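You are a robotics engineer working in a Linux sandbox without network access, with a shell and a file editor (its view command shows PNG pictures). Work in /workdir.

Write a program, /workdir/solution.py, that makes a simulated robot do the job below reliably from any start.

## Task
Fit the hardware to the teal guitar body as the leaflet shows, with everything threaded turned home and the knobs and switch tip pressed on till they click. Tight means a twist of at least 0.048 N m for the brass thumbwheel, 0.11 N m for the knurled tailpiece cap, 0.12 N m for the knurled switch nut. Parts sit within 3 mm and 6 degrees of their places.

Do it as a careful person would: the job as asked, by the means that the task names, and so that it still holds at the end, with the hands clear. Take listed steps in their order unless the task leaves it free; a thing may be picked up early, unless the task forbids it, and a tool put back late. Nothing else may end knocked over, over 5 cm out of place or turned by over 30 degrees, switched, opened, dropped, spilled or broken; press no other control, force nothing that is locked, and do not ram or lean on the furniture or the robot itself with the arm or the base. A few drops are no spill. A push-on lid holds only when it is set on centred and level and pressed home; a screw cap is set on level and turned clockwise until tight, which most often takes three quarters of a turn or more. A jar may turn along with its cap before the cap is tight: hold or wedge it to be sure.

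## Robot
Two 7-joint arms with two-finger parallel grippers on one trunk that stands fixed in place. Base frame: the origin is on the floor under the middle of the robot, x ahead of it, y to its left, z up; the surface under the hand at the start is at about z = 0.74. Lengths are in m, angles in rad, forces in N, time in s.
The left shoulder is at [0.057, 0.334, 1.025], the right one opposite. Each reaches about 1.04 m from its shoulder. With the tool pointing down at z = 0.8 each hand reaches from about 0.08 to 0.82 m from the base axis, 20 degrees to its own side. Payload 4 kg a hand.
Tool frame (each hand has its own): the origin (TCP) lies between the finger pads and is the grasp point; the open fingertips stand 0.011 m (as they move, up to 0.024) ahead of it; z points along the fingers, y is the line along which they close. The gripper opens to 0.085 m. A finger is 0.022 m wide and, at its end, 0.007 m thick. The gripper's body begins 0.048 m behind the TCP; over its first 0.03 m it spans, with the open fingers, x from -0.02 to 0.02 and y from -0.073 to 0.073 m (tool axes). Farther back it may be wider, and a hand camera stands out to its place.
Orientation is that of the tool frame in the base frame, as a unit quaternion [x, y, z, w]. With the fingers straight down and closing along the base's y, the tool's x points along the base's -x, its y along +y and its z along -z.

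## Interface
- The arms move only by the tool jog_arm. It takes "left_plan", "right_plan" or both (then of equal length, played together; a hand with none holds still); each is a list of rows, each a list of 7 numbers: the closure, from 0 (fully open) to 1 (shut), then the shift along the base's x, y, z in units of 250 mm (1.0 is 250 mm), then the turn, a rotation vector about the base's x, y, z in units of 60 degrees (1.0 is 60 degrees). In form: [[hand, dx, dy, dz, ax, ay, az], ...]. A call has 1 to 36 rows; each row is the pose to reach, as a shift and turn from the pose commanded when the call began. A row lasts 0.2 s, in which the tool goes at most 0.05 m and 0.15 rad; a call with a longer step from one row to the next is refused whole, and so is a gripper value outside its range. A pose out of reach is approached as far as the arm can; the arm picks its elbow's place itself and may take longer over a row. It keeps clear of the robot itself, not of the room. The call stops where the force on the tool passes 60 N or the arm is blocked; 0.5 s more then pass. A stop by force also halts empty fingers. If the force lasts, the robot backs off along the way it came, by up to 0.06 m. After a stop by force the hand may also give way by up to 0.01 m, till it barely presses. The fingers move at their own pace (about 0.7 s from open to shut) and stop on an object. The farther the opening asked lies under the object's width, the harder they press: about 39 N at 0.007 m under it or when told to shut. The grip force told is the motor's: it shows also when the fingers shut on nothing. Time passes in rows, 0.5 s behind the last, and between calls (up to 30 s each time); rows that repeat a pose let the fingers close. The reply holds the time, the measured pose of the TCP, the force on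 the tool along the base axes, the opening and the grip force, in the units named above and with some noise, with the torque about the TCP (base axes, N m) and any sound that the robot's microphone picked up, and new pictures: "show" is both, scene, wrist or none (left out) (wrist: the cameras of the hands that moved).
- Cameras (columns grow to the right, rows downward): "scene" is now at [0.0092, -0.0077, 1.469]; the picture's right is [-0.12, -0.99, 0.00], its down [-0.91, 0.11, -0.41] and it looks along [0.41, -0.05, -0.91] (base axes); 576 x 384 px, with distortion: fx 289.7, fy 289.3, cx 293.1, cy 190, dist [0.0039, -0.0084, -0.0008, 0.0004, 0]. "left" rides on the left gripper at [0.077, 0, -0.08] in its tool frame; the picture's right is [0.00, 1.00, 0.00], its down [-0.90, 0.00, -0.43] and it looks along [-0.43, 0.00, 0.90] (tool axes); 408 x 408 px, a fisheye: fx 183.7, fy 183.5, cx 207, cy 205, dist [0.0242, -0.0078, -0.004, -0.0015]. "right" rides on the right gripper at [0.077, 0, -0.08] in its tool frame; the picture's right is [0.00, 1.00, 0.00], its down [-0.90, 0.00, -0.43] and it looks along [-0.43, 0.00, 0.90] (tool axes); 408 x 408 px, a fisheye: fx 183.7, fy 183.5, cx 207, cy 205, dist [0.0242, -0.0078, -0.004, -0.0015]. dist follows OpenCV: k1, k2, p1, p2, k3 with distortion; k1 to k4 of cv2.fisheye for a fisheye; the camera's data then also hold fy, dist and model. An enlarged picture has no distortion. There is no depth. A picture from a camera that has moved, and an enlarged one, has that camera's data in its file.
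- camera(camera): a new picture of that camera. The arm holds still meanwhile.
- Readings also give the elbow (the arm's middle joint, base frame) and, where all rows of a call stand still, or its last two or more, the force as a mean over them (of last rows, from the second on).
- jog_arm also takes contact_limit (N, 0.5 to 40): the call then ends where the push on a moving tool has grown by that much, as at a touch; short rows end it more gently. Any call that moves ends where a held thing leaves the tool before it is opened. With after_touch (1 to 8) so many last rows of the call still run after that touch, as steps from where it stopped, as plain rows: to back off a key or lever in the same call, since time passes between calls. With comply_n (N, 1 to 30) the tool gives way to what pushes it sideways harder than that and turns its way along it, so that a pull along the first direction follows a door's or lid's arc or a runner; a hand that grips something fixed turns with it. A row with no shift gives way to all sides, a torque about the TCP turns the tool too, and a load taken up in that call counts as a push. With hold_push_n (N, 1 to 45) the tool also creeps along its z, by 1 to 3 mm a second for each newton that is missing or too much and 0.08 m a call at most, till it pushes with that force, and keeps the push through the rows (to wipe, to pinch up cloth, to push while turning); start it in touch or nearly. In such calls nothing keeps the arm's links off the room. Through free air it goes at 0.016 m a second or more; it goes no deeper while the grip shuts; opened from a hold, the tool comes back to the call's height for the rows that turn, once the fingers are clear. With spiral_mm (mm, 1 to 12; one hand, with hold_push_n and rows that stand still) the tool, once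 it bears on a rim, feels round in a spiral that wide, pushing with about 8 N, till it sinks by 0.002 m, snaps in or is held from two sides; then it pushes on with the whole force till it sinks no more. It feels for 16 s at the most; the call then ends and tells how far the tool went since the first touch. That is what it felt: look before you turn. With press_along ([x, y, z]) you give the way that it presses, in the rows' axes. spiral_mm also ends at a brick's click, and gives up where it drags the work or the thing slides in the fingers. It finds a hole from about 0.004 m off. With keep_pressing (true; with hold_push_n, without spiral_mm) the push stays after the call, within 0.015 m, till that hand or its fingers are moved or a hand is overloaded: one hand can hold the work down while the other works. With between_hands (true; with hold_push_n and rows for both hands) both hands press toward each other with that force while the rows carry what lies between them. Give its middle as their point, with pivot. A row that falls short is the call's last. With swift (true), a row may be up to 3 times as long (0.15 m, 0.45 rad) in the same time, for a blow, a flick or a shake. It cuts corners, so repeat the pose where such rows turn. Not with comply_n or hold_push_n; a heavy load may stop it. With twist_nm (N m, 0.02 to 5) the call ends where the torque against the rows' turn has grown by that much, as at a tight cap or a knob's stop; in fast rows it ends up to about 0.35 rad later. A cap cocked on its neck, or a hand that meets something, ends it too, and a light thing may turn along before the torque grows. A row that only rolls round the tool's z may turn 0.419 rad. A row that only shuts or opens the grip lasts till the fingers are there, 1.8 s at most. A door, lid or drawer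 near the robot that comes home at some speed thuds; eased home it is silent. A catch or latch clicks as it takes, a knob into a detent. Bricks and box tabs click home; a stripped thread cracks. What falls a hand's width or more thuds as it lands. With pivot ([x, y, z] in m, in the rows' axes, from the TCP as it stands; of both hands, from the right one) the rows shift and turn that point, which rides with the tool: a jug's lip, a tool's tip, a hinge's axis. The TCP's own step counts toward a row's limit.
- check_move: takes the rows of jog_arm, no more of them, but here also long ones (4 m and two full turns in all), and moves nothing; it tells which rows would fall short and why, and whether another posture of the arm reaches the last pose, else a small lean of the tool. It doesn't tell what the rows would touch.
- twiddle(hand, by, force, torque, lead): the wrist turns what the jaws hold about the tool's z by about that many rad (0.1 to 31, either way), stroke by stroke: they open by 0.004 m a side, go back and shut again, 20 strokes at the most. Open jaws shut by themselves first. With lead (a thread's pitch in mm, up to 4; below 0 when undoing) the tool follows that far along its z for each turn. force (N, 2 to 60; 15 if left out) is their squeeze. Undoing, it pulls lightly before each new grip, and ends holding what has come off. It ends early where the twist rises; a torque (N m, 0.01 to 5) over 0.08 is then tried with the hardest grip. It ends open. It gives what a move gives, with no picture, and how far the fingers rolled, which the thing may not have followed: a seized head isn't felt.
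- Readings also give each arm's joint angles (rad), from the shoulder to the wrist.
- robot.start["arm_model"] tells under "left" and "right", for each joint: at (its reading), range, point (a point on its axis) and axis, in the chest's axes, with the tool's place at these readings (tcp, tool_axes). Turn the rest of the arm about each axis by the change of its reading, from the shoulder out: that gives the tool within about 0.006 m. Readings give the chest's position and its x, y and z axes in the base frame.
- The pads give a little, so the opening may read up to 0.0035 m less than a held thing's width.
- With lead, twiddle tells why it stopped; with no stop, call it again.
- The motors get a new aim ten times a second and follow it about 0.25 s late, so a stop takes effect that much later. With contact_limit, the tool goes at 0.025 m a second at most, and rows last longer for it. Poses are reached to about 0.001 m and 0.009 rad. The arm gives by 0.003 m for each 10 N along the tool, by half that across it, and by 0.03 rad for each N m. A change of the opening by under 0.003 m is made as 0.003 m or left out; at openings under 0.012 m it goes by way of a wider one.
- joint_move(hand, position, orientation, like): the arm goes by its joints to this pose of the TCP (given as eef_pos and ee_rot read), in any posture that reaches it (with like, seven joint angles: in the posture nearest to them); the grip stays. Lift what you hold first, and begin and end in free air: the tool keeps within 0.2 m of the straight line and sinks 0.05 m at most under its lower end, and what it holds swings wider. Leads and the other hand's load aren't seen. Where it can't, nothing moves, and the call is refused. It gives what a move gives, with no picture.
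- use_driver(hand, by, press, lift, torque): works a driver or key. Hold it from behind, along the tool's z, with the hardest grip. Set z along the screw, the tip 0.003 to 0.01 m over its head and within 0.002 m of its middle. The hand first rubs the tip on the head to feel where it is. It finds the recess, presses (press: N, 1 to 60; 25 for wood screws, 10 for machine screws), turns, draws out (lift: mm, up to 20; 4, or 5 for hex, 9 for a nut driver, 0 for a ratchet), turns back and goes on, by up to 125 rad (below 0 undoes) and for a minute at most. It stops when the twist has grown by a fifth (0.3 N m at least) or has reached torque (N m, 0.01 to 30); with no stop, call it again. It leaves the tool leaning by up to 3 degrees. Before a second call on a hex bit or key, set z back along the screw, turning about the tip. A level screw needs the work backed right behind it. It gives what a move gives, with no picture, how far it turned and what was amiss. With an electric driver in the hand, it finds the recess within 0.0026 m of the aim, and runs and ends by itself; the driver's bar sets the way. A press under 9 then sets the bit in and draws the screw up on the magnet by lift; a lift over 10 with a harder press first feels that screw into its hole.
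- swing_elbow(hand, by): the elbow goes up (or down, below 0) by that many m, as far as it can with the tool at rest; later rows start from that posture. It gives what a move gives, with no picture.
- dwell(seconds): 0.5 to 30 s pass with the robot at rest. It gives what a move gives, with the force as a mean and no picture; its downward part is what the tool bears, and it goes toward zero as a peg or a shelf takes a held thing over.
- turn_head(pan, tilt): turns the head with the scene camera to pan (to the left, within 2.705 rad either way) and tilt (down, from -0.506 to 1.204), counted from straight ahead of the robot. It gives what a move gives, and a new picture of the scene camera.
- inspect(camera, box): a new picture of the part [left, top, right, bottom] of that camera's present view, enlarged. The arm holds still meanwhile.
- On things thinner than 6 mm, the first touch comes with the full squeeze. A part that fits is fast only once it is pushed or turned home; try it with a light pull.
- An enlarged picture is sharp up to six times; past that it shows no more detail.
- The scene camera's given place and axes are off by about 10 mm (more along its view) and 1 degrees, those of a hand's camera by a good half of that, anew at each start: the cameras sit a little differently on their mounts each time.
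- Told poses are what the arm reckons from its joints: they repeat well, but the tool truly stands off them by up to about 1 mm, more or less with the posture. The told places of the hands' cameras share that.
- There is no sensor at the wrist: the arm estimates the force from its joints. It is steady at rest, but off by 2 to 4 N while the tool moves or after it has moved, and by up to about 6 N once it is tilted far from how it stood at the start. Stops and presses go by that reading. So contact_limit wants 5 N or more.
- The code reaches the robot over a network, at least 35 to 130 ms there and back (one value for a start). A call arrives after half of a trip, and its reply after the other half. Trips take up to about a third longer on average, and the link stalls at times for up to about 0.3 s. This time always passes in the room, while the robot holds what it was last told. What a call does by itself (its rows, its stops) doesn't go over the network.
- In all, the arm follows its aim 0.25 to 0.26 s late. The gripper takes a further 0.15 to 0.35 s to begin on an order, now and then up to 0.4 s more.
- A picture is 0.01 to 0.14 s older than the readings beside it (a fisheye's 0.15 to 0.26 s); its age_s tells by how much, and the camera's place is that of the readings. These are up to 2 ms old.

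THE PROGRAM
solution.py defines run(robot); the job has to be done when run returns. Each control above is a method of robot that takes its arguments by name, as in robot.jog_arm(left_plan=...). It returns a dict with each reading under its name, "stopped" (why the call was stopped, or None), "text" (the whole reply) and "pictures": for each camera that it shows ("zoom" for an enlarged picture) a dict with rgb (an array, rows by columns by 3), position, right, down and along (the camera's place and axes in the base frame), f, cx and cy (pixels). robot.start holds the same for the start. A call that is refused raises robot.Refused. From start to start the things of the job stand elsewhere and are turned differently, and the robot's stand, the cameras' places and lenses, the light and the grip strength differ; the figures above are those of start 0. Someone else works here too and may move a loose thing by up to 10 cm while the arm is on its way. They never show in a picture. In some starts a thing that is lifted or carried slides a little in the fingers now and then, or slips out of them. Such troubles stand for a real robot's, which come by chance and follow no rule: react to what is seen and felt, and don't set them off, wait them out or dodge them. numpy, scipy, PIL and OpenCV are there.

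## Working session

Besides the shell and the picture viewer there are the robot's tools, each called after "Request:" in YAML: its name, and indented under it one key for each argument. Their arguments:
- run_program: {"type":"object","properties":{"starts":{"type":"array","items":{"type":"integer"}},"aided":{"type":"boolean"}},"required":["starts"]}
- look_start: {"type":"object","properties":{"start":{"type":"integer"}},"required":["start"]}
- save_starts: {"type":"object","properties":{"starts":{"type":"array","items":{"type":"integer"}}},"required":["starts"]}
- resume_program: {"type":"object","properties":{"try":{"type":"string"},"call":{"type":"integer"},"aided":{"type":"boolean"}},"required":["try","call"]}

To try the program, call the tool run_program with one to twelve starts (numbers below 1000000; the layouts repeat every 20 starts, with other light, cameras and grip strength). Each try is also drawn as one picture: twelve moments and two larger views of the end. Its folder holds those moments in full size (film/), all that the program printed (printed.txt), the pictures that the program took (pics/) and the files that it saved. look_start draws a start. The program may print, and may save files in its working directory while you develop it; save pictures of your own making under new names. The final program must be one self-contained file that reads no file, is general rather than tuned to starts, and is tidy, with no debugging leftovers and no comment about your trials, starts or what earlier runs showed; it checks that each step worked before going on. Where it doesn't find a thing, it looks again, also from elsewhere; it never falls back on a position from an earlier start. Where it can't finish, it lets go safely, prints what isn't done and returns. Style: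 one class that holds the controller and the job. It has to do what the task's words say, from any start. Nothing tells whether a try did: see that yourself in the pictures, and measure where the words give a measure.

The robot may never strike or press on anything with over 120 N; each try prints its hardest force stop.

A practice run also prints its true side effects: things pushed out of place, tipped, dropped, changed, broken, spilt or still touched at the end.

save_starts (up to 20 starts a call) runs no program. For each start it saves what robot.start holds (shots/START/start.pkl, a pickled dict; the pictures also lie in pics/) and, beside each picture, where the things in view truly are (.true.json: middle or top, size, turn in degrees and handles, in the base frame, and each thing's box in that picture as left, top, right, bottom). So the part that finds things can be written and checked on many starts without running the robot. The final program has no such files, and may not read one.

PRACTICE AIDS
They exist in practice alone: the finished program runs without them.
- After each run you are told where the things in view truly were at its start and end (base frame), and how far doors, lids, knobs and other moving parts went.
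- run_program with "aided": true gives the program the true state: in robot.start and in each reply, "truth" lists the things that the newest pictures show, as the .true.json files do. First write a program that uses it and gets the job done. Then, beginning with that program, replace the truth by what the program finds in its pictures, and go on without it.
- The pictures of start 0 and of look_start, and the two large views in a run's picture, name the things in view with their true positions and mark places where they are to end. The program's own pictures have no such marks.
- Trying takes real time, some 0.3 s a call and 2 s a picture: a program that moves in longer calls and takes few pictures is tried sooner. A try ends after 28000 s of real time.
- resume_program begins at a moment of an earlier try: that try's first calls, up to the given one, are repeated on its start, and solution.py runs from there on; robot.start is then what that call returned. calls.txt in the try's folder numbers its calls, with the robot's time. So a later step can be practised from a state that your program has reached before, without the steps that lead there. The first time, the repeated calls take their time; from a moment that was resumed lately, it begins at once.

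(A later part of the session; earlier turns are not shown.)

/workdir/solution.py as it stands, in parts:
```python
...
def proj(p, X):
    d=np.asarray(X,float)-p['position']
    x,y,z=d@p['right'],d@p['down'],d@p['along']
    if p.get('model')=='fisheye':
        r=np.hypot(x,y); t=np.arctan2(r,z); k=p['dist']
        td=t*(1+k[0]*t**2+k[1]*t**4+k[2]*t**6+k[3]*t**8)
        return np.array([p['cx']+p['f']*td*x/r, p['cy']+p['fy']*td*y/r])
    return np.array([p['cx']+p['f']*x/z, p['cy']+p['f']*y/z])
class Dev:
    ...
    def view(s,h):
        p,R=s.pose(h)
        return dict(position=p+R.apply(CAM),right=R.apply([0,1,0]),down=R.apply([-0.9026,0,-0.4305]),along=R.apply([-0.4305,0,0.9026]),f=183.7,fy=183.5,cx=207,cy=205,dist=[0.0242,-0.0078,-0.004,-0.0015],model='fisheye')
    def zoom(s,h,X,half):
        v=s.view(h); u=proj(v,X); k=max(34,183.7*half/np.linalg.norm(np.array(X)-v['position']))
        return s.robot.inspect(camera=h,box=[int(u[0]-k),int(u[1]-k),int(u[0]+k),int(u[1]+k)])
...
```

View /workdir/pics/a.png

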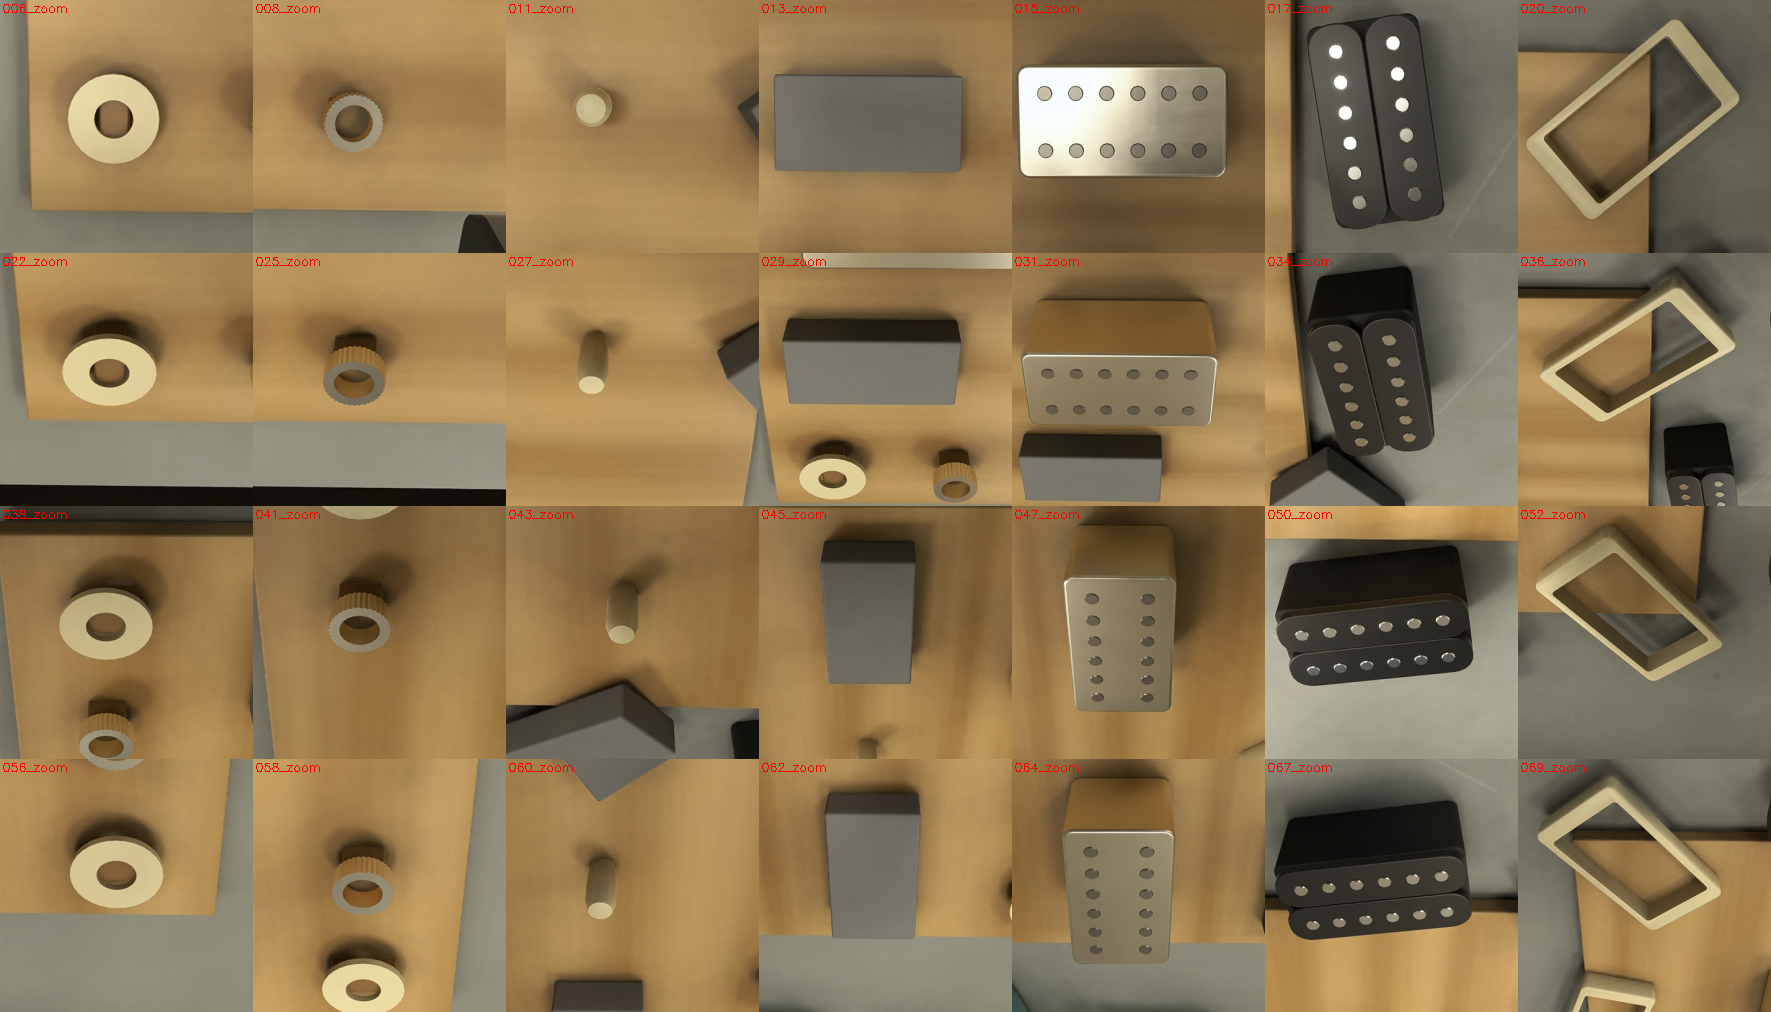

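View /workdir/pics/b.png

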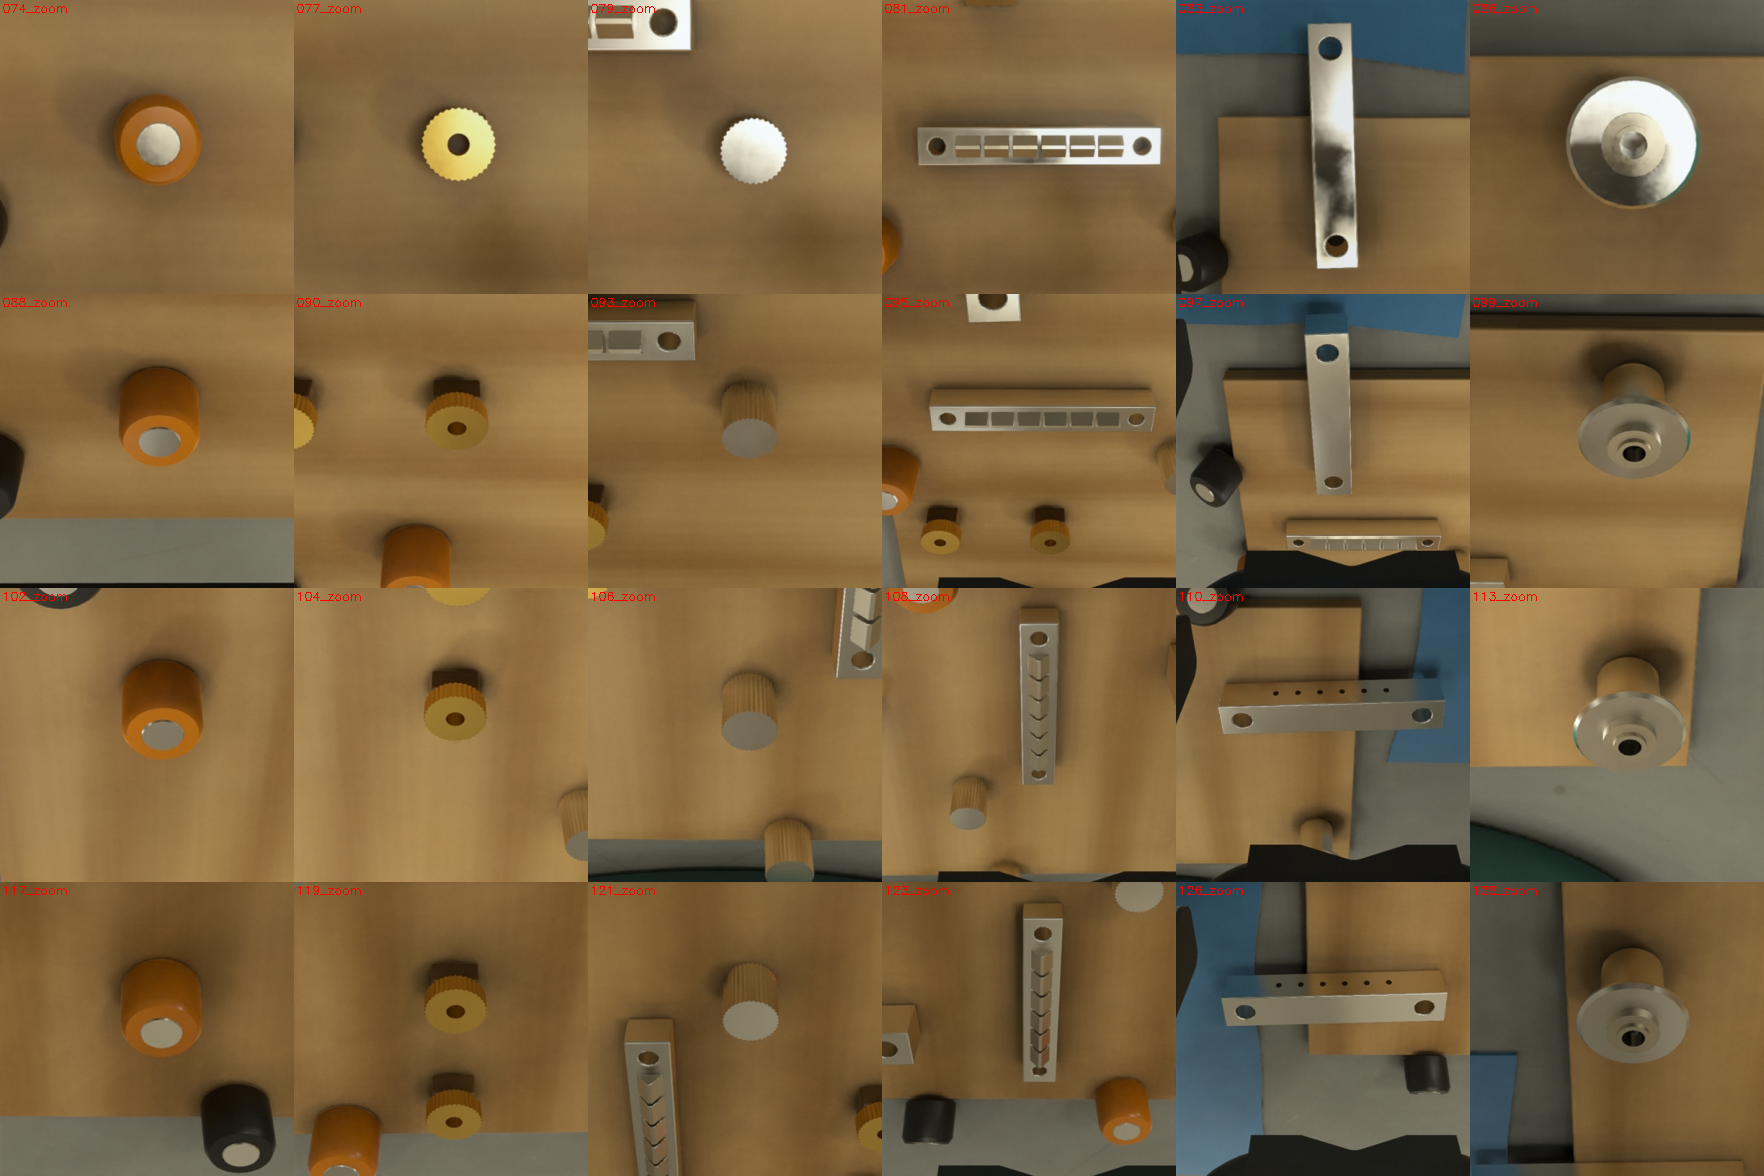

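View /workdir/pics/c.png

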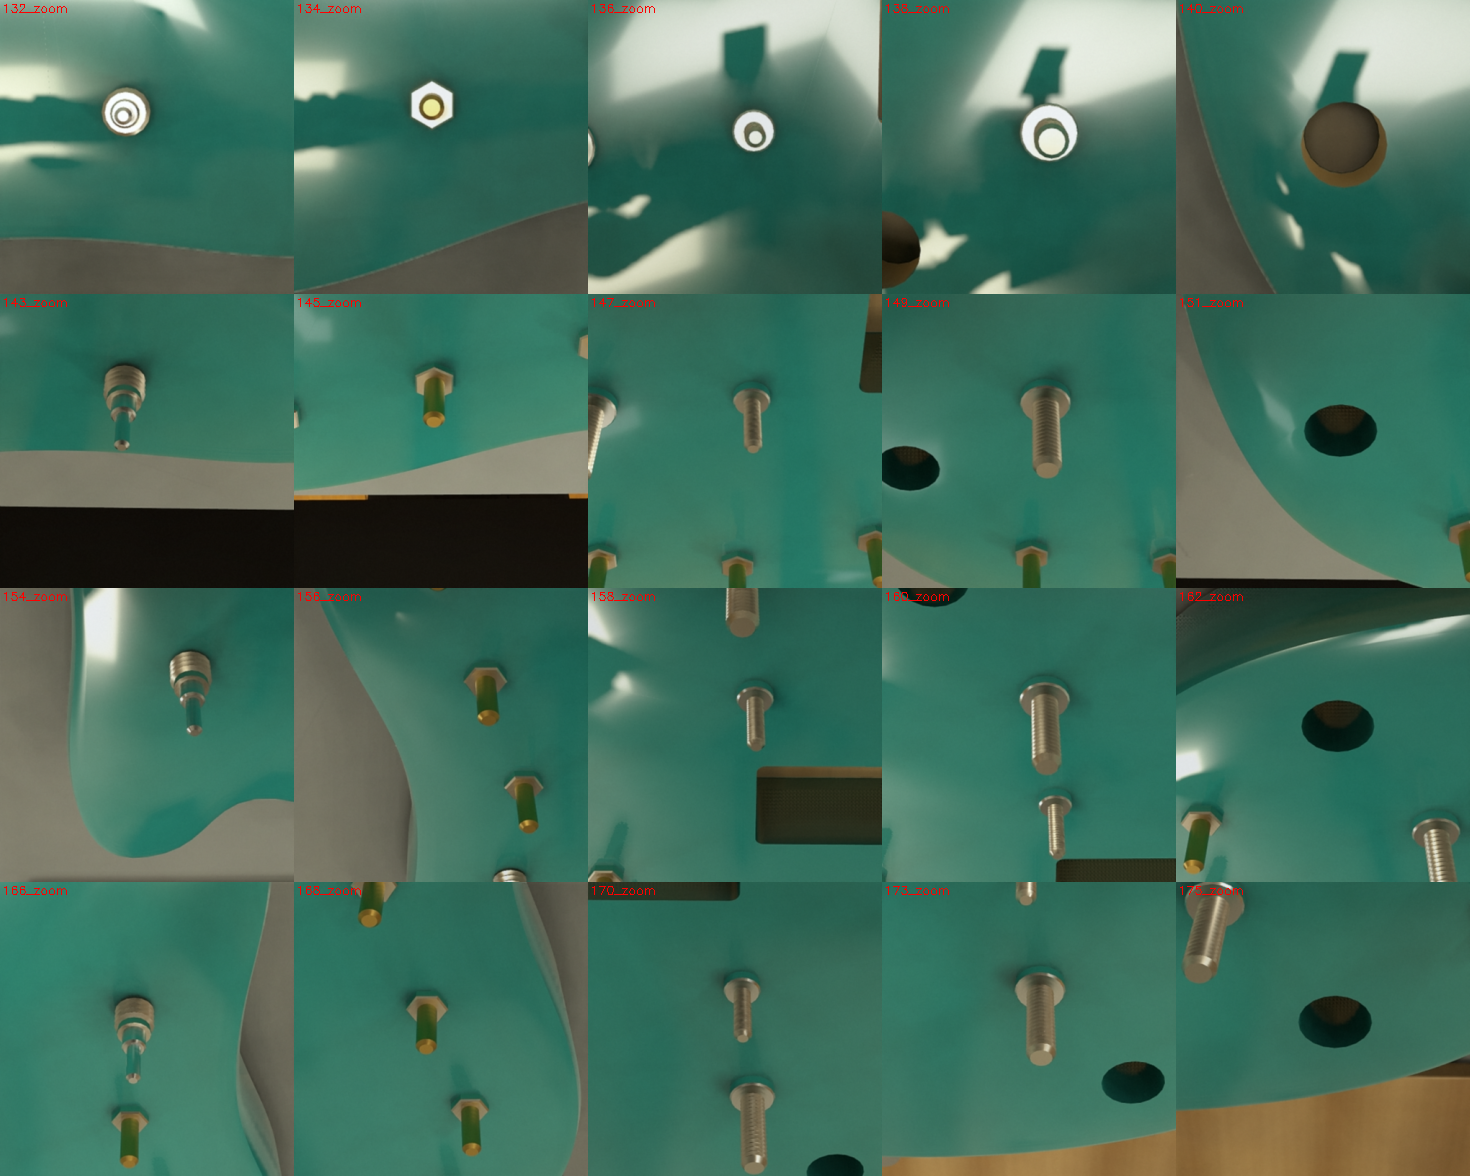

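```bash
mkdir -p /workdir/src; cd /workdir
cat > src/core.py <<'E'
import math
from types import SimpleNamespace as Record

import cv2
import numpy as np
from scipy.spatial.transform import Rotation

# ---------------------------------------------------------------- poses (4x4, mm and rad)

UP = np.array([0.0, 0.0, 1.0])


def pose(p=(0, 0, 0), turn=(0, 0, 0)):
    T = np.eye(4)
    T[:3, :3] = cv2.Rodrigues(np.array(turn, float))[0]
    T[:3, 3] = p
    return T


def shift(x=0.0, y=0.0, z=0.0):
    return pose((x, y, z))


def spin(x=0.0, y=0.0, z=0.0):
    return pose(turn=(x, y, z))


def inverse(T):
    out = np.eye(4)
    out[:3, :3] = T[:3, :3].T
    out[:3, 3] = -T[:3, :3].T @ T[:3, 3]
    return out


def apply(T, points):
    return np.asarray(points, float) @ T[:3, :3].T + T[:3, 3]


def turn_of(T):
    return Rotation.from_matrix(T[:3, :3]).as_rotvec()


def twist_of(T):
    return np.r_[T[:3, 3], turn_of(T)]


def placed(T, p):
    out = T.copy()
    out[:3, 3] = p
    return out


def heading(v):
    return math.atan2(v[1], v[0])


def wrap(angle, period=2 * math.pi):
    return (angle + period / 2) % period - period / 2


def norm(v):
    return float(np.linalg.norm(v))


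# ---------------------------------------------------------------- solids and their edges

def solid(profile, at=(0, 0), core=(0, 0), hollow=False, rims=None, sides=True):
    """A rectangle of half sizes `core`, widened by the radii of `profile`: (radius, height) pairs.

    `rims` lists the profile's corners that show as edges (all of them if left out).
    """
    profile = np.array(profile, float)
    return Record(at=np.array(at, float), core=np.array(core, float), r=profile[:, 0], z=profile[:, 1],
                  hollow=hollow, rims=range(len(profile)) if rims is None else rims, sides=sides)


def inside(solids, points, margin=0.0):
    """Which points lie in the solids grown by `margin`; hollow ones cut into those before them."""
    x, y, z = points[..., 0], points[..., 1], points[..., 2]
    hit = np.zeros(x.shape, bool)
    for s in solids:
        grow = -margin if s.hollow else margin
        ends = abs(margin) if s.hollow and margin < 0 else grow
        dx, dy = np.abs(x - s.at[0]) - s.core[0], np.abs(y - s.at[1]) - s.core[1]
        out = np.hypot(np.maximum(dx, 0), np.maximum(dy, 0)) + np.minimum(np.maximum(dx, dy), 0)
        here = (z >= s.z[0] - ends) & (z <= s.z[-1] + ends) & (out <= np.interp(z, s.z, s.r) + grow)
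        hit = hit & ~here if s.hollow else hit | here
    return hit


def rim_samples(s, k, step):
    """Points and tangents round the k-th corner of a solid's profile."""
    r, (a, b) = s.r[k], s.core
    count = max(int(r * math.pi / 2 / step + 0.5), 0 if a or b else 3)
    points, tangents = [], []
    for q, (sx, sy) in enumerate(((1, 1), (-1, 1), (-1, -1), (1, -1))):
        t = (q + (np.arange(count) + 0.5) / max(count, 1)) * math.pi / 2
        points.append(np.c_[sx * a + r * np.cos(t), sy * b + r * np.sin(t)])
        tangents.append(np.c_[-np.sin(t), np.cos(t)])
        half = b if q % 2 else a
        n = int(2 * half / step + 0.5)
        t = ((np.arange(n) + 0.5) / max(n, 1) * 2 - 1) * half
        edge = np.full(n, sx * (a + r) if q % 2 else sy * (b + r))
        points.append(np.c_[edge, t] if q % 2 else np.c_[t, edge])
        tangents.append(np.tile((0.0, 1.0) if q % 2 else (1.0, 0.0), (n, 1)))
    points, tangents = np.vstack(points) + s.at, np.vstack(tangents)
    return np.c_[points, np.full(len(points), s.z[k])], np.c_[tangents, np.zeros(len(points))]


def side_samples(s, eye, step):
    """Points and tangents along the two outlines that a solid's wall shows from `eye`."""
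    points, tangents = [np.zeros((0, 3))], [np.zeros((0, 3))]
    for r0, z0, r1, z1 in zip(s.r, s.z, s.r[1:], s.z[1:]):
        n = int((z1 - z0) / step + 0.3)
        for sign in (1, -1) if n else ():
            corner = s.at
            for _ in range(2):
                d = eye[:2] - corner
                cos = (r0 + (r1 - r0) / (z1 - z0) * (eye[2] - z0)) / max(norm(d), 1e-6)
                angle = heading(d) + sign * math.acos(min(1.0, max(-1.0, cos)))
                out = np.array([math.cos(angle), math.sin(angle)])
                corner = s.at + np.sign(out) * s.core
            if abs(cos) < 0.9:
                a, b = np.r_[corner + r0 * out, z0], np.r_[corner + r1 * out, z1]
                points.append(a + np.outer((np.arange(n) + 0.5) / n, b - a))
                tangents.append(np.tile((b - a) / norm(b - a), (n, 1)))
    return np.vstack(points), np.vstack(tangents)


def all_edges(solids, eye, step):
    pieces = [rim_samples(s, k, step) for s in solids for k in s.rims]
    pieces += [side_samples(s, eye, step) for s in solids if s.sides and not s.hollow]
    return np.vstack([p for p, _ in pieces]), np.vstack([t for _, t in pieces])


def hidden(solids, points, eye, margin=-0.15, depth=110.0):
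    """Which points have one of the solids between them and `eye`."""
    ray = eye - points
    ray /= np.linalg.norm(ray, axis=1, keepdims=True)
    steps = np.r_[0.6, 1.2, np.geomspace(2, depth, 18)]
    return inside(solids, points[:, None] + ray[:, None] * steps[:, None], margin).any(axis=1)


# ---------------------------------------------------------------- pictures

def camera_pose(picture):
    axes = np.column_stack([picture[k] for k in ("right", "down", "along")])
    u, _, vt = np.linalg.svd(axes)
    T = np.eye(4)
    T[:3, :3], T[:3, 3] = u @ vt, 1000 * np.array(picture["position"])
    return T


def project(lens, points):
    """Pixels of points given in the camera's frame."""
    x, y, z = points[..., 0], points[..., 1], points[..., 2]
    if lens.dist is None:
        scale = 1 / np.maximum(z, 1.0)
    else:
        r = np.maximum(np.hypot(x, y), 1e-9)
        t = np.arctan2(r, z)
        scale = t * (1 + sum(k * t ** (2 * i + 2) for i, k in enumerate(lens.dist))) / r
    return np.stack([lens.cx + lens.fx * x * scale, lens.cy + lens.fy * y * scale], axis=-1)


def lens_of(picture):
    fisheye = picture.get("model") == "fisheye"
    return Record(fx=picture["f"], fy=picture.get("fy", picture["f"]), cx=picture["cx"], cy=picture["cy"],
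                  dist=list(picture["dist"]) if fisheye else None, size=picture["rgb"].shape[1::-1])


def prepare(rgb):
    """The picture smoothed and brought to a common brightness, and the gradient that its grain gives."""
    image = cv2.GaussianBlur(rgb.astype(np.float32), (0, 0), 0.8)
    image *= 130 / max(float(np.percentile(image.max(axis=2), 60)), 60.0)
    slope = np.linalg.norm(image[1:-1, 2:] - image[1:-1, :-2], axis=2) / 2
    return image, float(np.percentile(slope, 40))


def sample(image, pixels):
    flat = pixels.reshape(len(pixels), -1, 2).astype(np.float32)
    values = cv2.remap(image, flat, None, cv2.INTER_LINEAR, borderMode=cv2.BORDER_REPLICATE)
    return values.reshape(pixels.shape[:-1] + image.shape[2:])


def in_frame(lens, pixels, border=2):
    return ((pixels >= border) & (pixels <= np.array(lens.size) - 1 - border)).all(axis=-1)


def edge_strength(view, pixels, normals, reach):
    """How clearly (0 to 1) an edge crosses each normal at every whole pixel within `reach`."""
    along = normals[:, ::-1] * (1, -1)
    across = np.arange(-reach - 2, reach + 3)
    taps = np.linspace(-2.4, 2.4, 5)
    grid = (pixels[:, None, None] + across[:, None, None] * normals[:, None, None]
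            + taps[:, None] * along[:, None, None])
    colours = sample(view.image, grid)
    slope = (colours[:, 2:] - colours[:, :-2]) / 2
    level = np.linalg.norm(slope.mean(axis=2), axis=-1)
    aslant = np.linalg.norm(colours[:, 1:-1, -1] - colours[:, 1:-1, 0], axis=-1) / 4.8
    peak = (level[:, 1:-1] >= level[:, :-2]) & (level[:, 1:-1] > level[:, 2:])
    bend = np.minimum(level[:, :-2] - 2 * level[:, 1:-1] + level[:, 2:], -1e-6)
    offset = across[2:-2] + np.clip((level[:, :-2] - level[:, 2:]) / (2 * bend), -0.5, 0.5)
    clear = np.maximum(level - 0.7 * aslant - 0.6 * view.grain, 0)[:, 1:-1]
    return peak * clear / (clear + 2.0 + view.grain), offset
E
cat > dev.py <<'E'
import sys, json, glob, pickle
sys.path.insert(0,'/workdir/src')
from core import *
np.set_printoptions(precision=2,suppress=True,linewidth=170)
def loadview(png, hand=None):
    d=json.load(open(png[:-4]+'.json')); d['rgb']=cv2.imread(png)[:,:,::-1].copy()
    im,g=prepare(d['rgb'])
    return Record(told=camera_pose(d),lens=lens_of(d),image=im,grain=g,rgb=d['rgb'],hand=hand,name=png.split('/')[-1][:3])
def draw(v,C,items,scale=2):
    im=cv2.resize(v.rgb[:,:,::-1],None,fx=scale,fy=scale,interpolation=cv2.INTER_CUBIC)
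    for sol,T in items:
        M=inverse(C)@T; eye=inverse(M)[:3,3]
        P,_=all_edges(sol,eye,1.0); P=P[~hidden(sol,P,eye)]
        for u in project(v.lens,apply(M,P)):
            u=(u+0.5)*scale-0.5
            if abs(u).max()<1e4: cv2.circle(im,(int(u[0]*8),int(u[1]*8)),6,(255,0,255),-1,cv2.LINE_AA,3)
    return im
def tile(ims,cols,out):
    H=max(i.shape[0] for i in ims); W=max(i.shape[1] for i in ims)
    ims=[cv2.copyMakeBorder(i,0,H-i.shape[0],0,W-i.shape[1],0) for i in ims]
    while len(ims)%cols: ims.append(np.zeros((H,W,3),np.uint8))
    cv2.imwrite(out,np.vstack([np.hstack(ims[i:i+cols]) for i in range(0,len(ims),cols)]))
def bundle(views, par, free, model, cam, reaches, prior=None, step=1.5, verbose=True):
    """generic offline fit. model(par)->[(solids,T)], cam(par,view)->camera pose"""
    prior=prior or {}
    for reach in reaches:
        items=model(par); A=np.zeros((len(free),len(free))); b=np.zeros(len(free)); res=[]
        pert={}
        for k in free:
            q=dict(par); q[k]+=1e-4; pert[k]=(q,model(q))
        cache={}
        for v in views:
            C=cam(par,v); iC=inverse(C)
            for n,(sol,T) in enumerate(items):
                M=iC@T; eye=inverse(M)[:3,3]
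                P,t=all_edges(sol,eye,step); Q=apply(M,P); u=project(v.lens,Q)
                ok=in_frame(v.lens,u,4)&(Q[:,2]>20)
                if ok.sum()<4: continue
                ok[ok]=~hidden(sol,P[ok],eye)
                d=project(v.lens,apply(M,P+0.1*t))-u; L=np.linalg.norm(d,axis=1); ok&=L>0.03*v.lens.fx/Q[:,2]
                if ok.sum()<4: continue
                nr=(d/L[:,None])[ok][:,::-1]*(1,-1); u=u[ok]
                s,off=edge_strength(v,u,nr,int(reach)+1)
                sc=s**2*np.exp(-0.5*(off/(0.6*reach))**2); j=sc.argmax(1); i=np.arange(len(j))
                r=off[i,j]; w=s[i,j]**2/(1+(r/(0.35*reach))**2)**2
                J=np.zeros((len(r),len(free)))
                for c,k in enumerate(free):
                    q,it=pert[k]
                    if k[0]=='@' and not k.startswith('@'+v.key+'.'): continue
                    M2=inverse(cam(q,v))@it[n][1]
                    same=all(np.array_equal(a.at,b_.at) and np.array_equal(a.r,b_.r) and np.array_equal(a.z,b_.z) and np.array_equal(a.core,b_.core) for a,b_ in zip(sol,it[n][0])) if (k,n) not in cache else cache[k,n]
                    cache[k,n]=same
                    if same and np.array_equal(M2,M): continue
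                    P2=P if same else all_edges(it[n][0],eye,step)[0]
                    if len(P2)!=len(P): continue
                    J[:,c]=((project(v.lens,apply(M2,P2[ok]))-u)*nr).sum(1)/1e-4
                A+=J.T@(J*w[:,None]); b+=J.T@(w*r); res.append(np.c_[r,w])
        for c,k in enumerate(free):
            m,sg=prior.get(k,(par[k],3.0)); A[c,c]+=4/sg**2; b[c]+=4*(m-par[k])/sg**2
        x=np.linalg.solve(A,b)
        for c,k in enumerate(free): par[k]+=x[c]
        res=np.vstack(res)
        if verbose: print('reach',reach,'n',len(res),'rms %.2f'%np.sqrt((res[:,0]**2*res[:,1]).sum()/res[:,1].sum()),'w %.2f'%res[:,1].mean(),flush=True)
    return par
def six(par,p): return pose([par.get(p+k,0.) for k in 'xyz'],[par.get(p+k,0.)/200 for k in 'abc'])
E
cat > m_body.py <<'E'
from dev import *
fs=sorted(glob.glob('runs/006_start0/pics/*zoom.png'))[:60]
views=[loadview(f,'R' if i<30 else 'L') for i,f in enumerate(fs)]
for i,v in enumerate(views): v.key=str(i//5)
par=dict(top=40.,cy1=13.,cy2=-61.,ca=36.,cb=20.,cr=3.,hx=16.,hy1=-103.,hy2=-141.,hz=24.,hr=2.,jx=-73.,jy=173.,jr=9.5,Bx=465.,By=-15.,Bz=740.,Ba=0.,Bb=0.,Bc=0.)
for h in 'LR':
    for k in 'xyzabc': par[h+k]=0.
def model(p):
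    t=p['top']; r=p['cr']
    S=[solid([(1,0),(1,t)],core=(150,210),rims=[],sides=False)]
    S+=[solid([(r,t-20),(r,t)],at=(0,p[k]),core=(p['ca']-r,p['cb']-r),hollow=True,rims=[1]) for k in('cy1','cy2')]
    S+=[solid([(r,p['hz']),(r,t)],at=(0,-130),core=(25,36),hollow=True,rims=[])]
    S+=[solid([(p['hr'],p['hz']-.1),(p['hr'],p['hz'])],at=(s*p['hx'],p[k]),hollow=True,rims=[1]) for k in('hy1','hy2') for s in(1,-1)]
    S+=[solid([(p['jr'],t-20),(p['jr'],t)],at=(p['jx'],p['jy']),hollow=True,rims=[1])]
    return [(S,six(p,'B'))]
cam=lambda p,v: six(p,'@'+v.key+'.')@v.told@six(p,v.hand)
if __name__=='__main__':
    cams=[h+k for h in 'LR' for k in 'xyzabc']
    bundle(views,par,cams+['top','cy1','cy2'],model,cam,[40,40,30,30,20,20],step=3)
    bundle(views,par,cams+['top','cy1','cy2','ca','cb','jx','jy','Bx','Bc'],model,cam,[15,15,10,10,6,6],step=3)
    print({k:round(float(x),2) for k,x in par.items()}); pickle.dump(par,open('par0.pkl','wb'))
    tile([draw(v,cam(par,v),model(par),1) for v in [views[i] for i in (0,1,14,10,30,31,44,40)]],4,'pics/a.png')
E
time python3 m_body.py
```

```text
reach 40 n 3249 rms 8.30 w 0.25
reach 40 n 3271 rms 5.96 w 0.37
reach 30 n 3225 rms 4.01 w 0.40
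reach 30 n 3210 rms 3.71 w 0.41
reach 20 n 3196 rms 2.63 w 0.38
reach 20 n 3196 rms 2.40 w 0.41
reach 15 n 3193 rms 1.79 w 0.40
reach 15 n 3185 rms 1.68 w 0.42
reach 10 n 3180 rms 1.35 w 0.37
reach 10 n 3180 rms 1.33 w 0.37
reach 6 n 3180 rms 1.00 w 0.30
reach 6 n 3181 rms 0.98 w 0.30
{'top': 43.63, 'cy1': 14.24, 'cy2': -54.46, 'ca': 35.52, 'cb': 19.77, 'cr': 3.0, 'hx': 16.0, 'hy1': -103.0, 'hy2': -141.0, 'hz': 24.0, 'hr': 2.0, 'jx': -71.17, 'jy': 172.86, 'jr': 9.5, 'Bx': 464.57, 'By': -15.0, 'Bz': 740.0, 'Ba': 0.0, 'Bb': 0.0, 'Bc': 2.39, 'Lx': -7.18, 'Ly': 1.96, 'Lz': -1.89, 'La': -0.38, 'Lb': 2.91, 'Lc': -1.66, 'Rx': 4.54, 'Ry': 2.82, 'Rz': 9.0, 'Ra': 0.13, 'Rb': 0.83, 'Rc': -4.5}
real	0m9.081s
user	0m8.847s
sys	0m0.273s
```

View /workdir/pics/a.png

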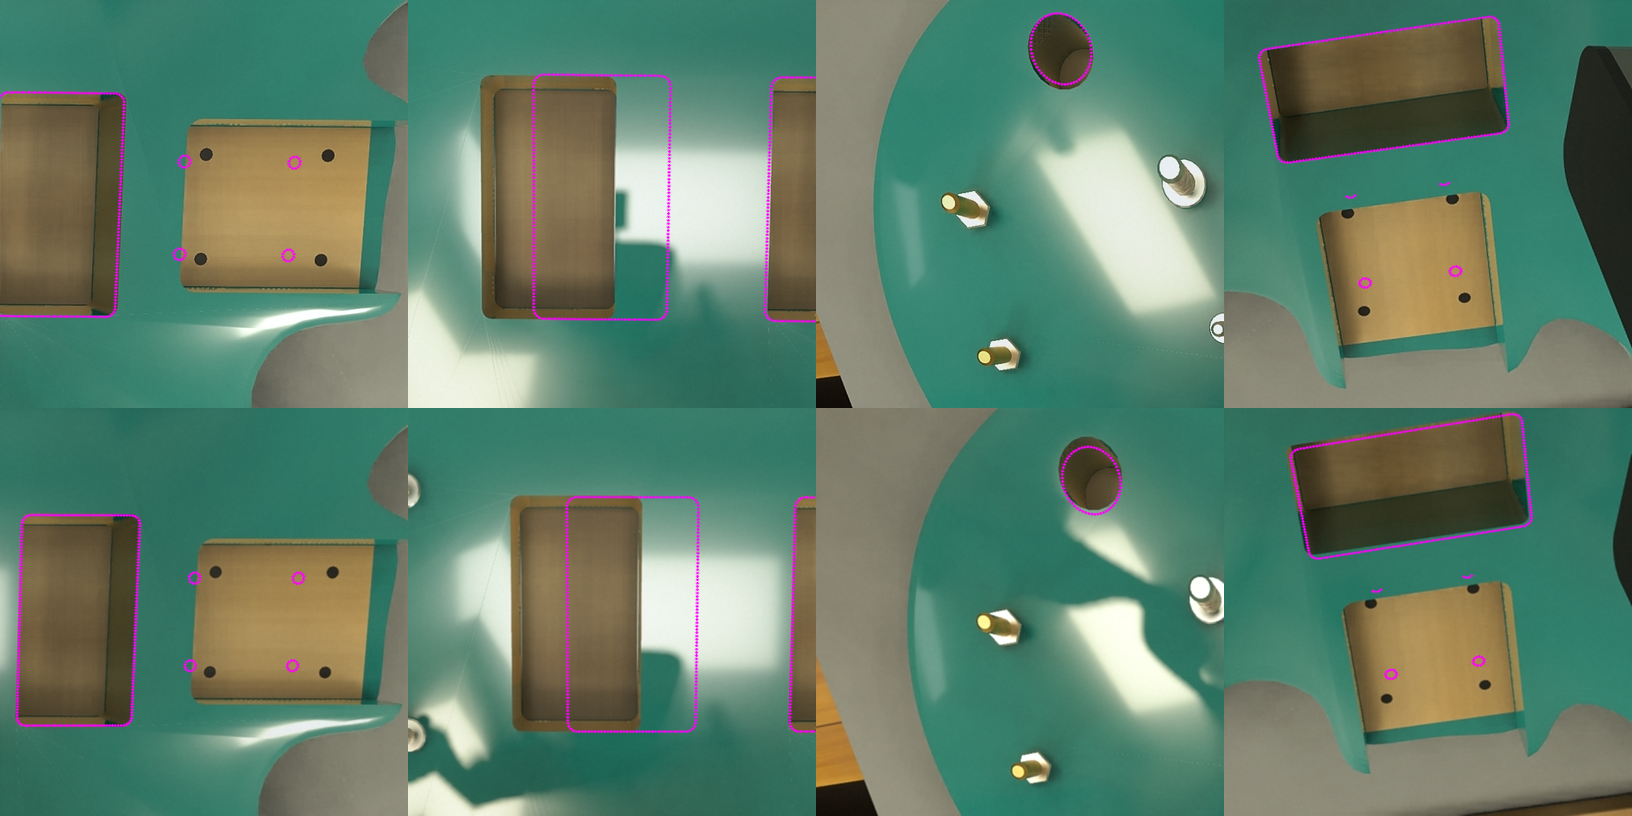

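```bash
cd /workdir; cat > m_body.py <<'E'
from dev import *
fs=sorted(glob.glob('runs/006_start0/pics/*zoom.png'))[:60]
views=[loadview(f,'R' if i<30 else 'L') for i,f in enumerate(fs)]
for i,v in enumerate(views): v.key=str(i//5)
par=dict(top=42.,cy1=30.,cy2=-54.5,ca=36.,cb=20.,cr=3.,hx=18.,hy1=-110.,hy2=-152.,hz=25.,hr=2.2,jx=-71.,jy=173.,jr=10.5,Bx=465.,By=-15.,Bz=740.,Ba=0.,Bb=0.,Bc=0.,
 px=37.,py=80.,pr0=5.,ph0=2.,pr=2.5,ph=19.,pc=0.8, sx=41.,sy=129.,sr0=6.5,sh0=2.5,sr=4.,sh=26.,sc=1.,
 k0x=-99.,k0y=-16.,k1x=-113.,k1y=34.,k2x=-127.,k2y=83.,k3x=-116.,k3y=133.,kr=3.,kh=16.,kc=0.8, wx=-100.,wy=-70.,wr0=6.,wh0=8.,wr1=3.5,wh1=13.,wr=2.,wh=27.)
for h in 'LR':
    for k in 'xyzabc': par[h+k]=0.
def model(p,level=1):
    t=p['top']; r=p['cr']
    S=[solid([(1,0),(1,t)],core=(150,210),rims=[],sides=False)]
    S+=[solid([(r,t-20),(r,t)],at=(0,p[k]),core=(p['ca']-r,p['cb']-r),hollow=True,rims=[1]) for k in('cy1','cy2')]
    S+=[solid([(r,p['hz']),(r,t)],at=(0,-135),core=(25,33),hollow=True,rims=[])]
    S+=[solid([(p['hr'],p['hz']-.1),(p['hr'],p['hz'])],at=(s*p['hx'],p[k]),hollow=True,rims=[1]) for k in('hy1','hy2') for s in(1,-1)]
    S+=[solid([(p['jr'],t-20),(p['jr'],t)],at=(p['jx'],p['jy']),hollow=True,rims=[1])]
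    if level:
        for a in 'ps':
            for s in (1,-1):
                at=(s*p[a+'x'],p[a+'y'])
                S+=[solid([(p[a+'r0'],t),(p[a+'r0'],t+p[a+'h0'])],at=at,rims=[1],sides=False)]
                S+=[solid([(p[a+'r'],t+p[a+'h0']),(p[a+'r'],t+p[a+'h']-p[a+'c']),(p[a+'r']-p[a+'c'],t+p[a+'h'])],at=at,rims=[1,2])]
        for i in range(4):
            S+=[solid([(p['kr'],t+2),(p['kr'],t+p['kh']-p['kc']),(p['kr']-p['kc'],t+p['kh'])],at=(p[f'k{i}x'],p[f'k{i}y']),rims=[1,2])]
        at=(p['wx'],p['wy'])
        S+=[solid([(p['wr0'],t),(p['wr0'],t+p['wh0'])],at=at,rims=[0,1]),solid([(p['wr1'],t+p['wh0']),(p['wr1'],t+p['wh1'])],at=at,rims=[1]),solid([(p['wr'],t+p['wh1']),(p['wr'],t+p['wh'])],at=at,rims=[1])]
    return [(S,six(p,'B'))]
cam=lambda p,v: six(p,'@'+v.key+'.')@v.told@six(p,v.hand)
cams=[h+k for h in 'LR' for k in 'xyzabc']
if __name__=='__main__':
    m0=lambda p: model(p,0)
    bundle(views,par,cams+['top','cy1','cy2'],m0,cam,[40,40,30,30,20,20],step=3,verbose=0)
    F=cams+['top','cy1','cy2','ca','cb','jx','jy','jr','Bx','Bc','hx','hy1','hy2','hz']
    bundle(views,par,F,m0,cam,[15,15,10,10,6,6,4,4],step=2,verbose=0)
    bundle(views,par,F+['hr','cr'],m0,cam,[3,3,3],step=2)
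    print({k:round(float(par[k]),2) for k in F})
    nuis=[f'@{i}.{k}' for i in range(12) for k in 'xyz']
    for k in nuis: par[k]=0.
    bundle(views,par,F+nuis,m0,cam,[3,3,2,2],step=2,prior={k:(0,0.3) for k in nuis})
    print({k:round(float(par[k]),2) for k in F}); print(np.array([par[k] for k in nuis]).reshape(-1,3))
    pickle.dump(par,open('par0.pkl','wb'))
    tile([draw(v,cam(par,v),model(par),1) for v in [views[i] for i in (2,3,14,7,38,52,44,23)]],4,'pics/a.png')
E
time python3 m_body.py
```

```text
reach 3 n 4882 rms 0.54 w 0.38
reach 3 n 4949 rms 0.53 w 0.39
reach 3 n 4951 rms 0.52 w 0.40
{'Lx': -3.63, 'Ly': 2.69, 'Lz': -22.89, 'La': 0.01, 'Lb': 0.41, 'Lc': -0.77, 'Rx': 5.0, 'Ry': 3.34, 'Rz': -12.61, 'Ra': 0.33, 'Rb': 0.69, 'Rc': -2.88, 'top': 43.84, 'cy1': 31.31, 'cy2': -61.15, 'ca': 38.71, 'cb': 21.44, 'jx': -77.89, 'jy': 186.23, 'jr': 11.09, 'Bx': 466.58, 'Bc': 0.88, 'hx': 19.38, 'hy1': -119.24, 'hy2': -164.37, 'hz': 26.6}
reach 3 n 4955 rms 0.51 w 0.40
reach 3 n 4956 rms 0.43 w 0.48
reach 2 n 4957 rms 0.31 w 0.44
reach 2 n 4953 rms 0.30 w 0.45
{'Lx': -4.36, 'Ly': 0.98, 'Lz': -22.16, 'La': -1.02, 'Lb': 0.78, 'Lc': -0.93, 'Rx': 4.91, 'Ry': 3.41, 'Rz': -12.26, 'Ra': 0.45, 'Rb': 0.77, 'Rc': -2.7, 'top': 43.5, 'cy1': 31.49, 'cy2': -60.97, 'ca': 38.68, 'cb': 21.45, 'jx': -77.53, 'jy': 186.34, 'jr': 11.09, 'Bx': 466.48, 'Bc': 0.94, 'hx': 19.36, 'hy1': -119.03, 'hy2': -164.16, 'hz': 26.45}
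[[-0.05  0.43 -0.15]
 [ 0.06  0.34 -0.  ]
 [ 0.24  0.01 -0.11]
 [-0.15  0.1   0.04]
 [ 0.04  0.01  0.06]
 [ 0.28  0.36  0.12]
 [-0.38 -0.21  0.22]
 [-0.36 -0.29 -0.09]
 [ 0.2  -0.04  0.03]
 [ 0.31 -0.5  -0.13]
 [-0.25  0.1   0.03]
 [ 0.06 -0.31 -0.01]]
real	0m18.598s
user	0m18.657s
sys	0m0.132s
```

View /workdir/pics/a.png

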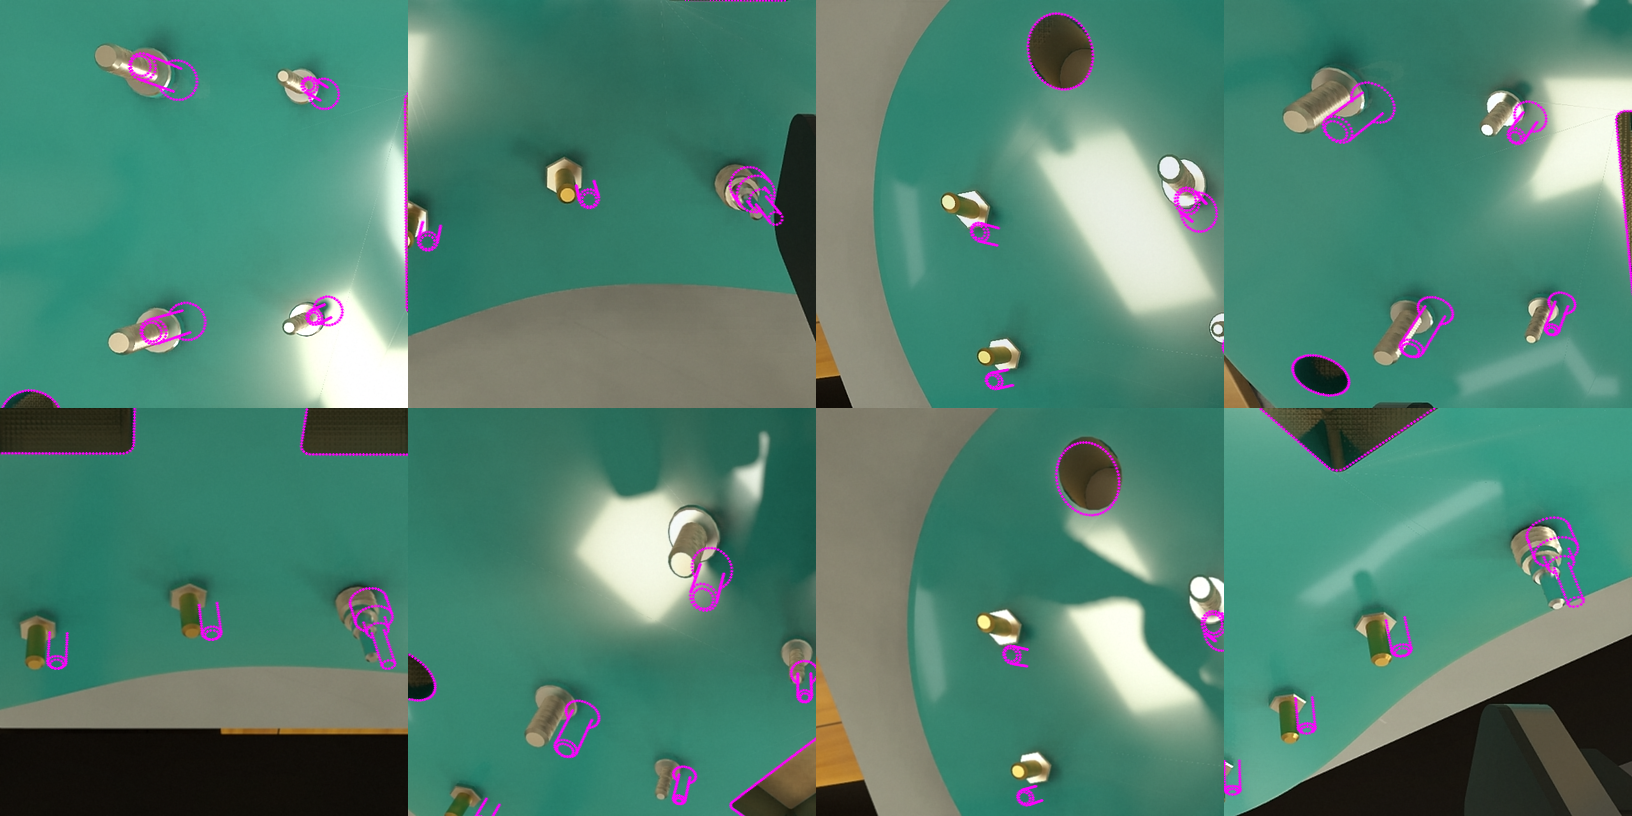

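```bash
cd /workdir; cat > m_body2.py <<'E'
from m_body import *
f5=sorted(glob.glob('runs/005_start0/pics/*zoom.png')); f7=sorted(glob.glob('runs/007_start0/pics/*zoom.png'))
ex=[loadview(f,'R' if i<4 else 'L') for i,f in enumerate(f5[4:10])]
for i,v in enumerate(ex): v.key=str(12+i//2)
ex2=[loadview(f,'L') for f in f7[52:72]]
for i,v in enumerate(ex2): v.key='c'
if __name__=='__main__':
    p0=pickle.load(open('par0.pkl','rb')); s=36/38.68
    for k in ('cy1','cy2','ca','cb','jx','jy','jr','hx','hy1','hy2'): par[k]=p0[k]*s
    par.update(top=43.,hz=27.,Lx=-4.,Ly=2.,Lz=-4.,Rx=5.,Ry=3.,Rz=5.,Rc=-2.8,Rb=0.7,Lb=0.5,Lc=-0.8,Bx=466.)
    m0=lambda p: model(p,0)
    V=views+ex
    bundle(V,par,cams+['top','hz','Bx','By','Bc'],m0,cam,[20,15,10,10,6,6,4],step=3,verbose=0)
    F=cams+['top','cy1','cy2','ca','cb','jx','jy','jr','Bx','Bc','hx','hy1','hy2','hz']
    bundle(V+ex2,par,F,m0,cam,[15,10,10,6,6,4,4,3],step=2,verbose=0)
    print({k:round(float(par[k]),2) for k in F})
    G=['px','py','sx','sy','wx','wy']+[f'k{i}{a}' for i in range(4) for a in 'xy']
    bundle(V+ex2,par,G,model,cam,[12,10,8,6,4],step=1.2,verbose=0)
    G+=['pr0','ph0','pr','ph','sr0','sh0','sr','sh','kr','kh','wr0','wh0','wr1','wh1','wr','wh']
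    bundle(V+ex2,par,G,model,cam,[8,6,4,3],step=1.2,verbose=0)
    bundle(V+ex2,par,F+G+['pc','sc','kc'],model,cam,[4,3,3,3],step=1.2)
    print({k:round(float(par[k]),2) for k in F+G+['pc','sc','kc']})
    pickle.dump(par,open('par1.pkl','wb'))
    tile([draw(v,cam(par,v),model(par),2)[200:620,250:570] for v in ex2[:15]],5,'pics/a.png')
E
time python3 m_body2.py
```

```text
{'Lx': -3.93, 'Ly': 2.46, 'Lz': -3.93, 'La': -0.01, 'Lb': 0.62, 'Lc': -0.02, 'Rx': 5.04, 'Ry': 3.07, 'Rz': 5.54, 'Ra': 0.29, 'Rb': 0.24, 'Rc': -2.16, 'top': 43.42, 'cy1': 29.37, 'cy2': -56.75, 'ca': 36.03, 'cb': 19.97, 'jx': -72.54, 'jy': 173.62, 'jr': 10.27, 'Bx': 464.68, 'Bc': -0.02, 'hx': 18.03, 'hy1': -110.66, 'hy2': -152.75, 'hz': 27.5}
reach 4 n 21273 rms 0.78 w 0.31
reach 3 n 21282 rms 0.62 w 0.26
reach 3 n 21304 rms 0.61 w 0.27
reach 3 n 21242 rms 0.61 w 0.27
{'Lx': -3.97, 'Ly': 2.62, 'Lz': -3.56, 'La': 0.06, 'Lb': 0.66, 'Lc': 0.04, 'Rx': 5.19, 'Ry': 3.04, 'Rz': 5.4, 'Ra': 0.29, 'Rb': 0.15, 'Rc': -1.94, 'top': 43.39, 'cy1': 29.32, 'cy2': -56.84, 'ca': 36.02, 'cb': 19.96, 'jx': -72.35, 'jy': 173.58, 'jr': 10.3, 'Bx': 464.6, 'Bc': -0.03, 'hx': 18.01, 'hy1': -110.75, 'hy2': -152.76, 'hz': 27.51, 'px': 37.07, 'py': 81.51, 'sx': 41.12, 'sy': 129.66, 'wx': -99.88, 'wy': -69.37, 'k0x': -98.21, 'k0y': -15.74, 'k1x': -111.49, 'k1y': 34.27, 'k2x': -125.91, 'k2y': 83.12, 'k3x': -114.36, 'k3y': 133.51, 'pr0': 5.19, 'ph0': 2.21, 'pr': 2.36, 'ph': 18.88, 'sr0': 7.08, 'sh0': 2.73, 'sr': 3.87, 'sh': 24.96, 'kr': 2.96, 'kh': 16.0, 'wr0': 5.79, 'wh0': 7.83, 'wr1': 3.4, 'wh1': 11.99, 'wr': 1.76, 'wh': 26.36, 'pc': 0.96, 'sc': 0.95, 'kc': 0.98}
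real	3m22.256s
user	3m33.207s
sys	0m0.248s
```

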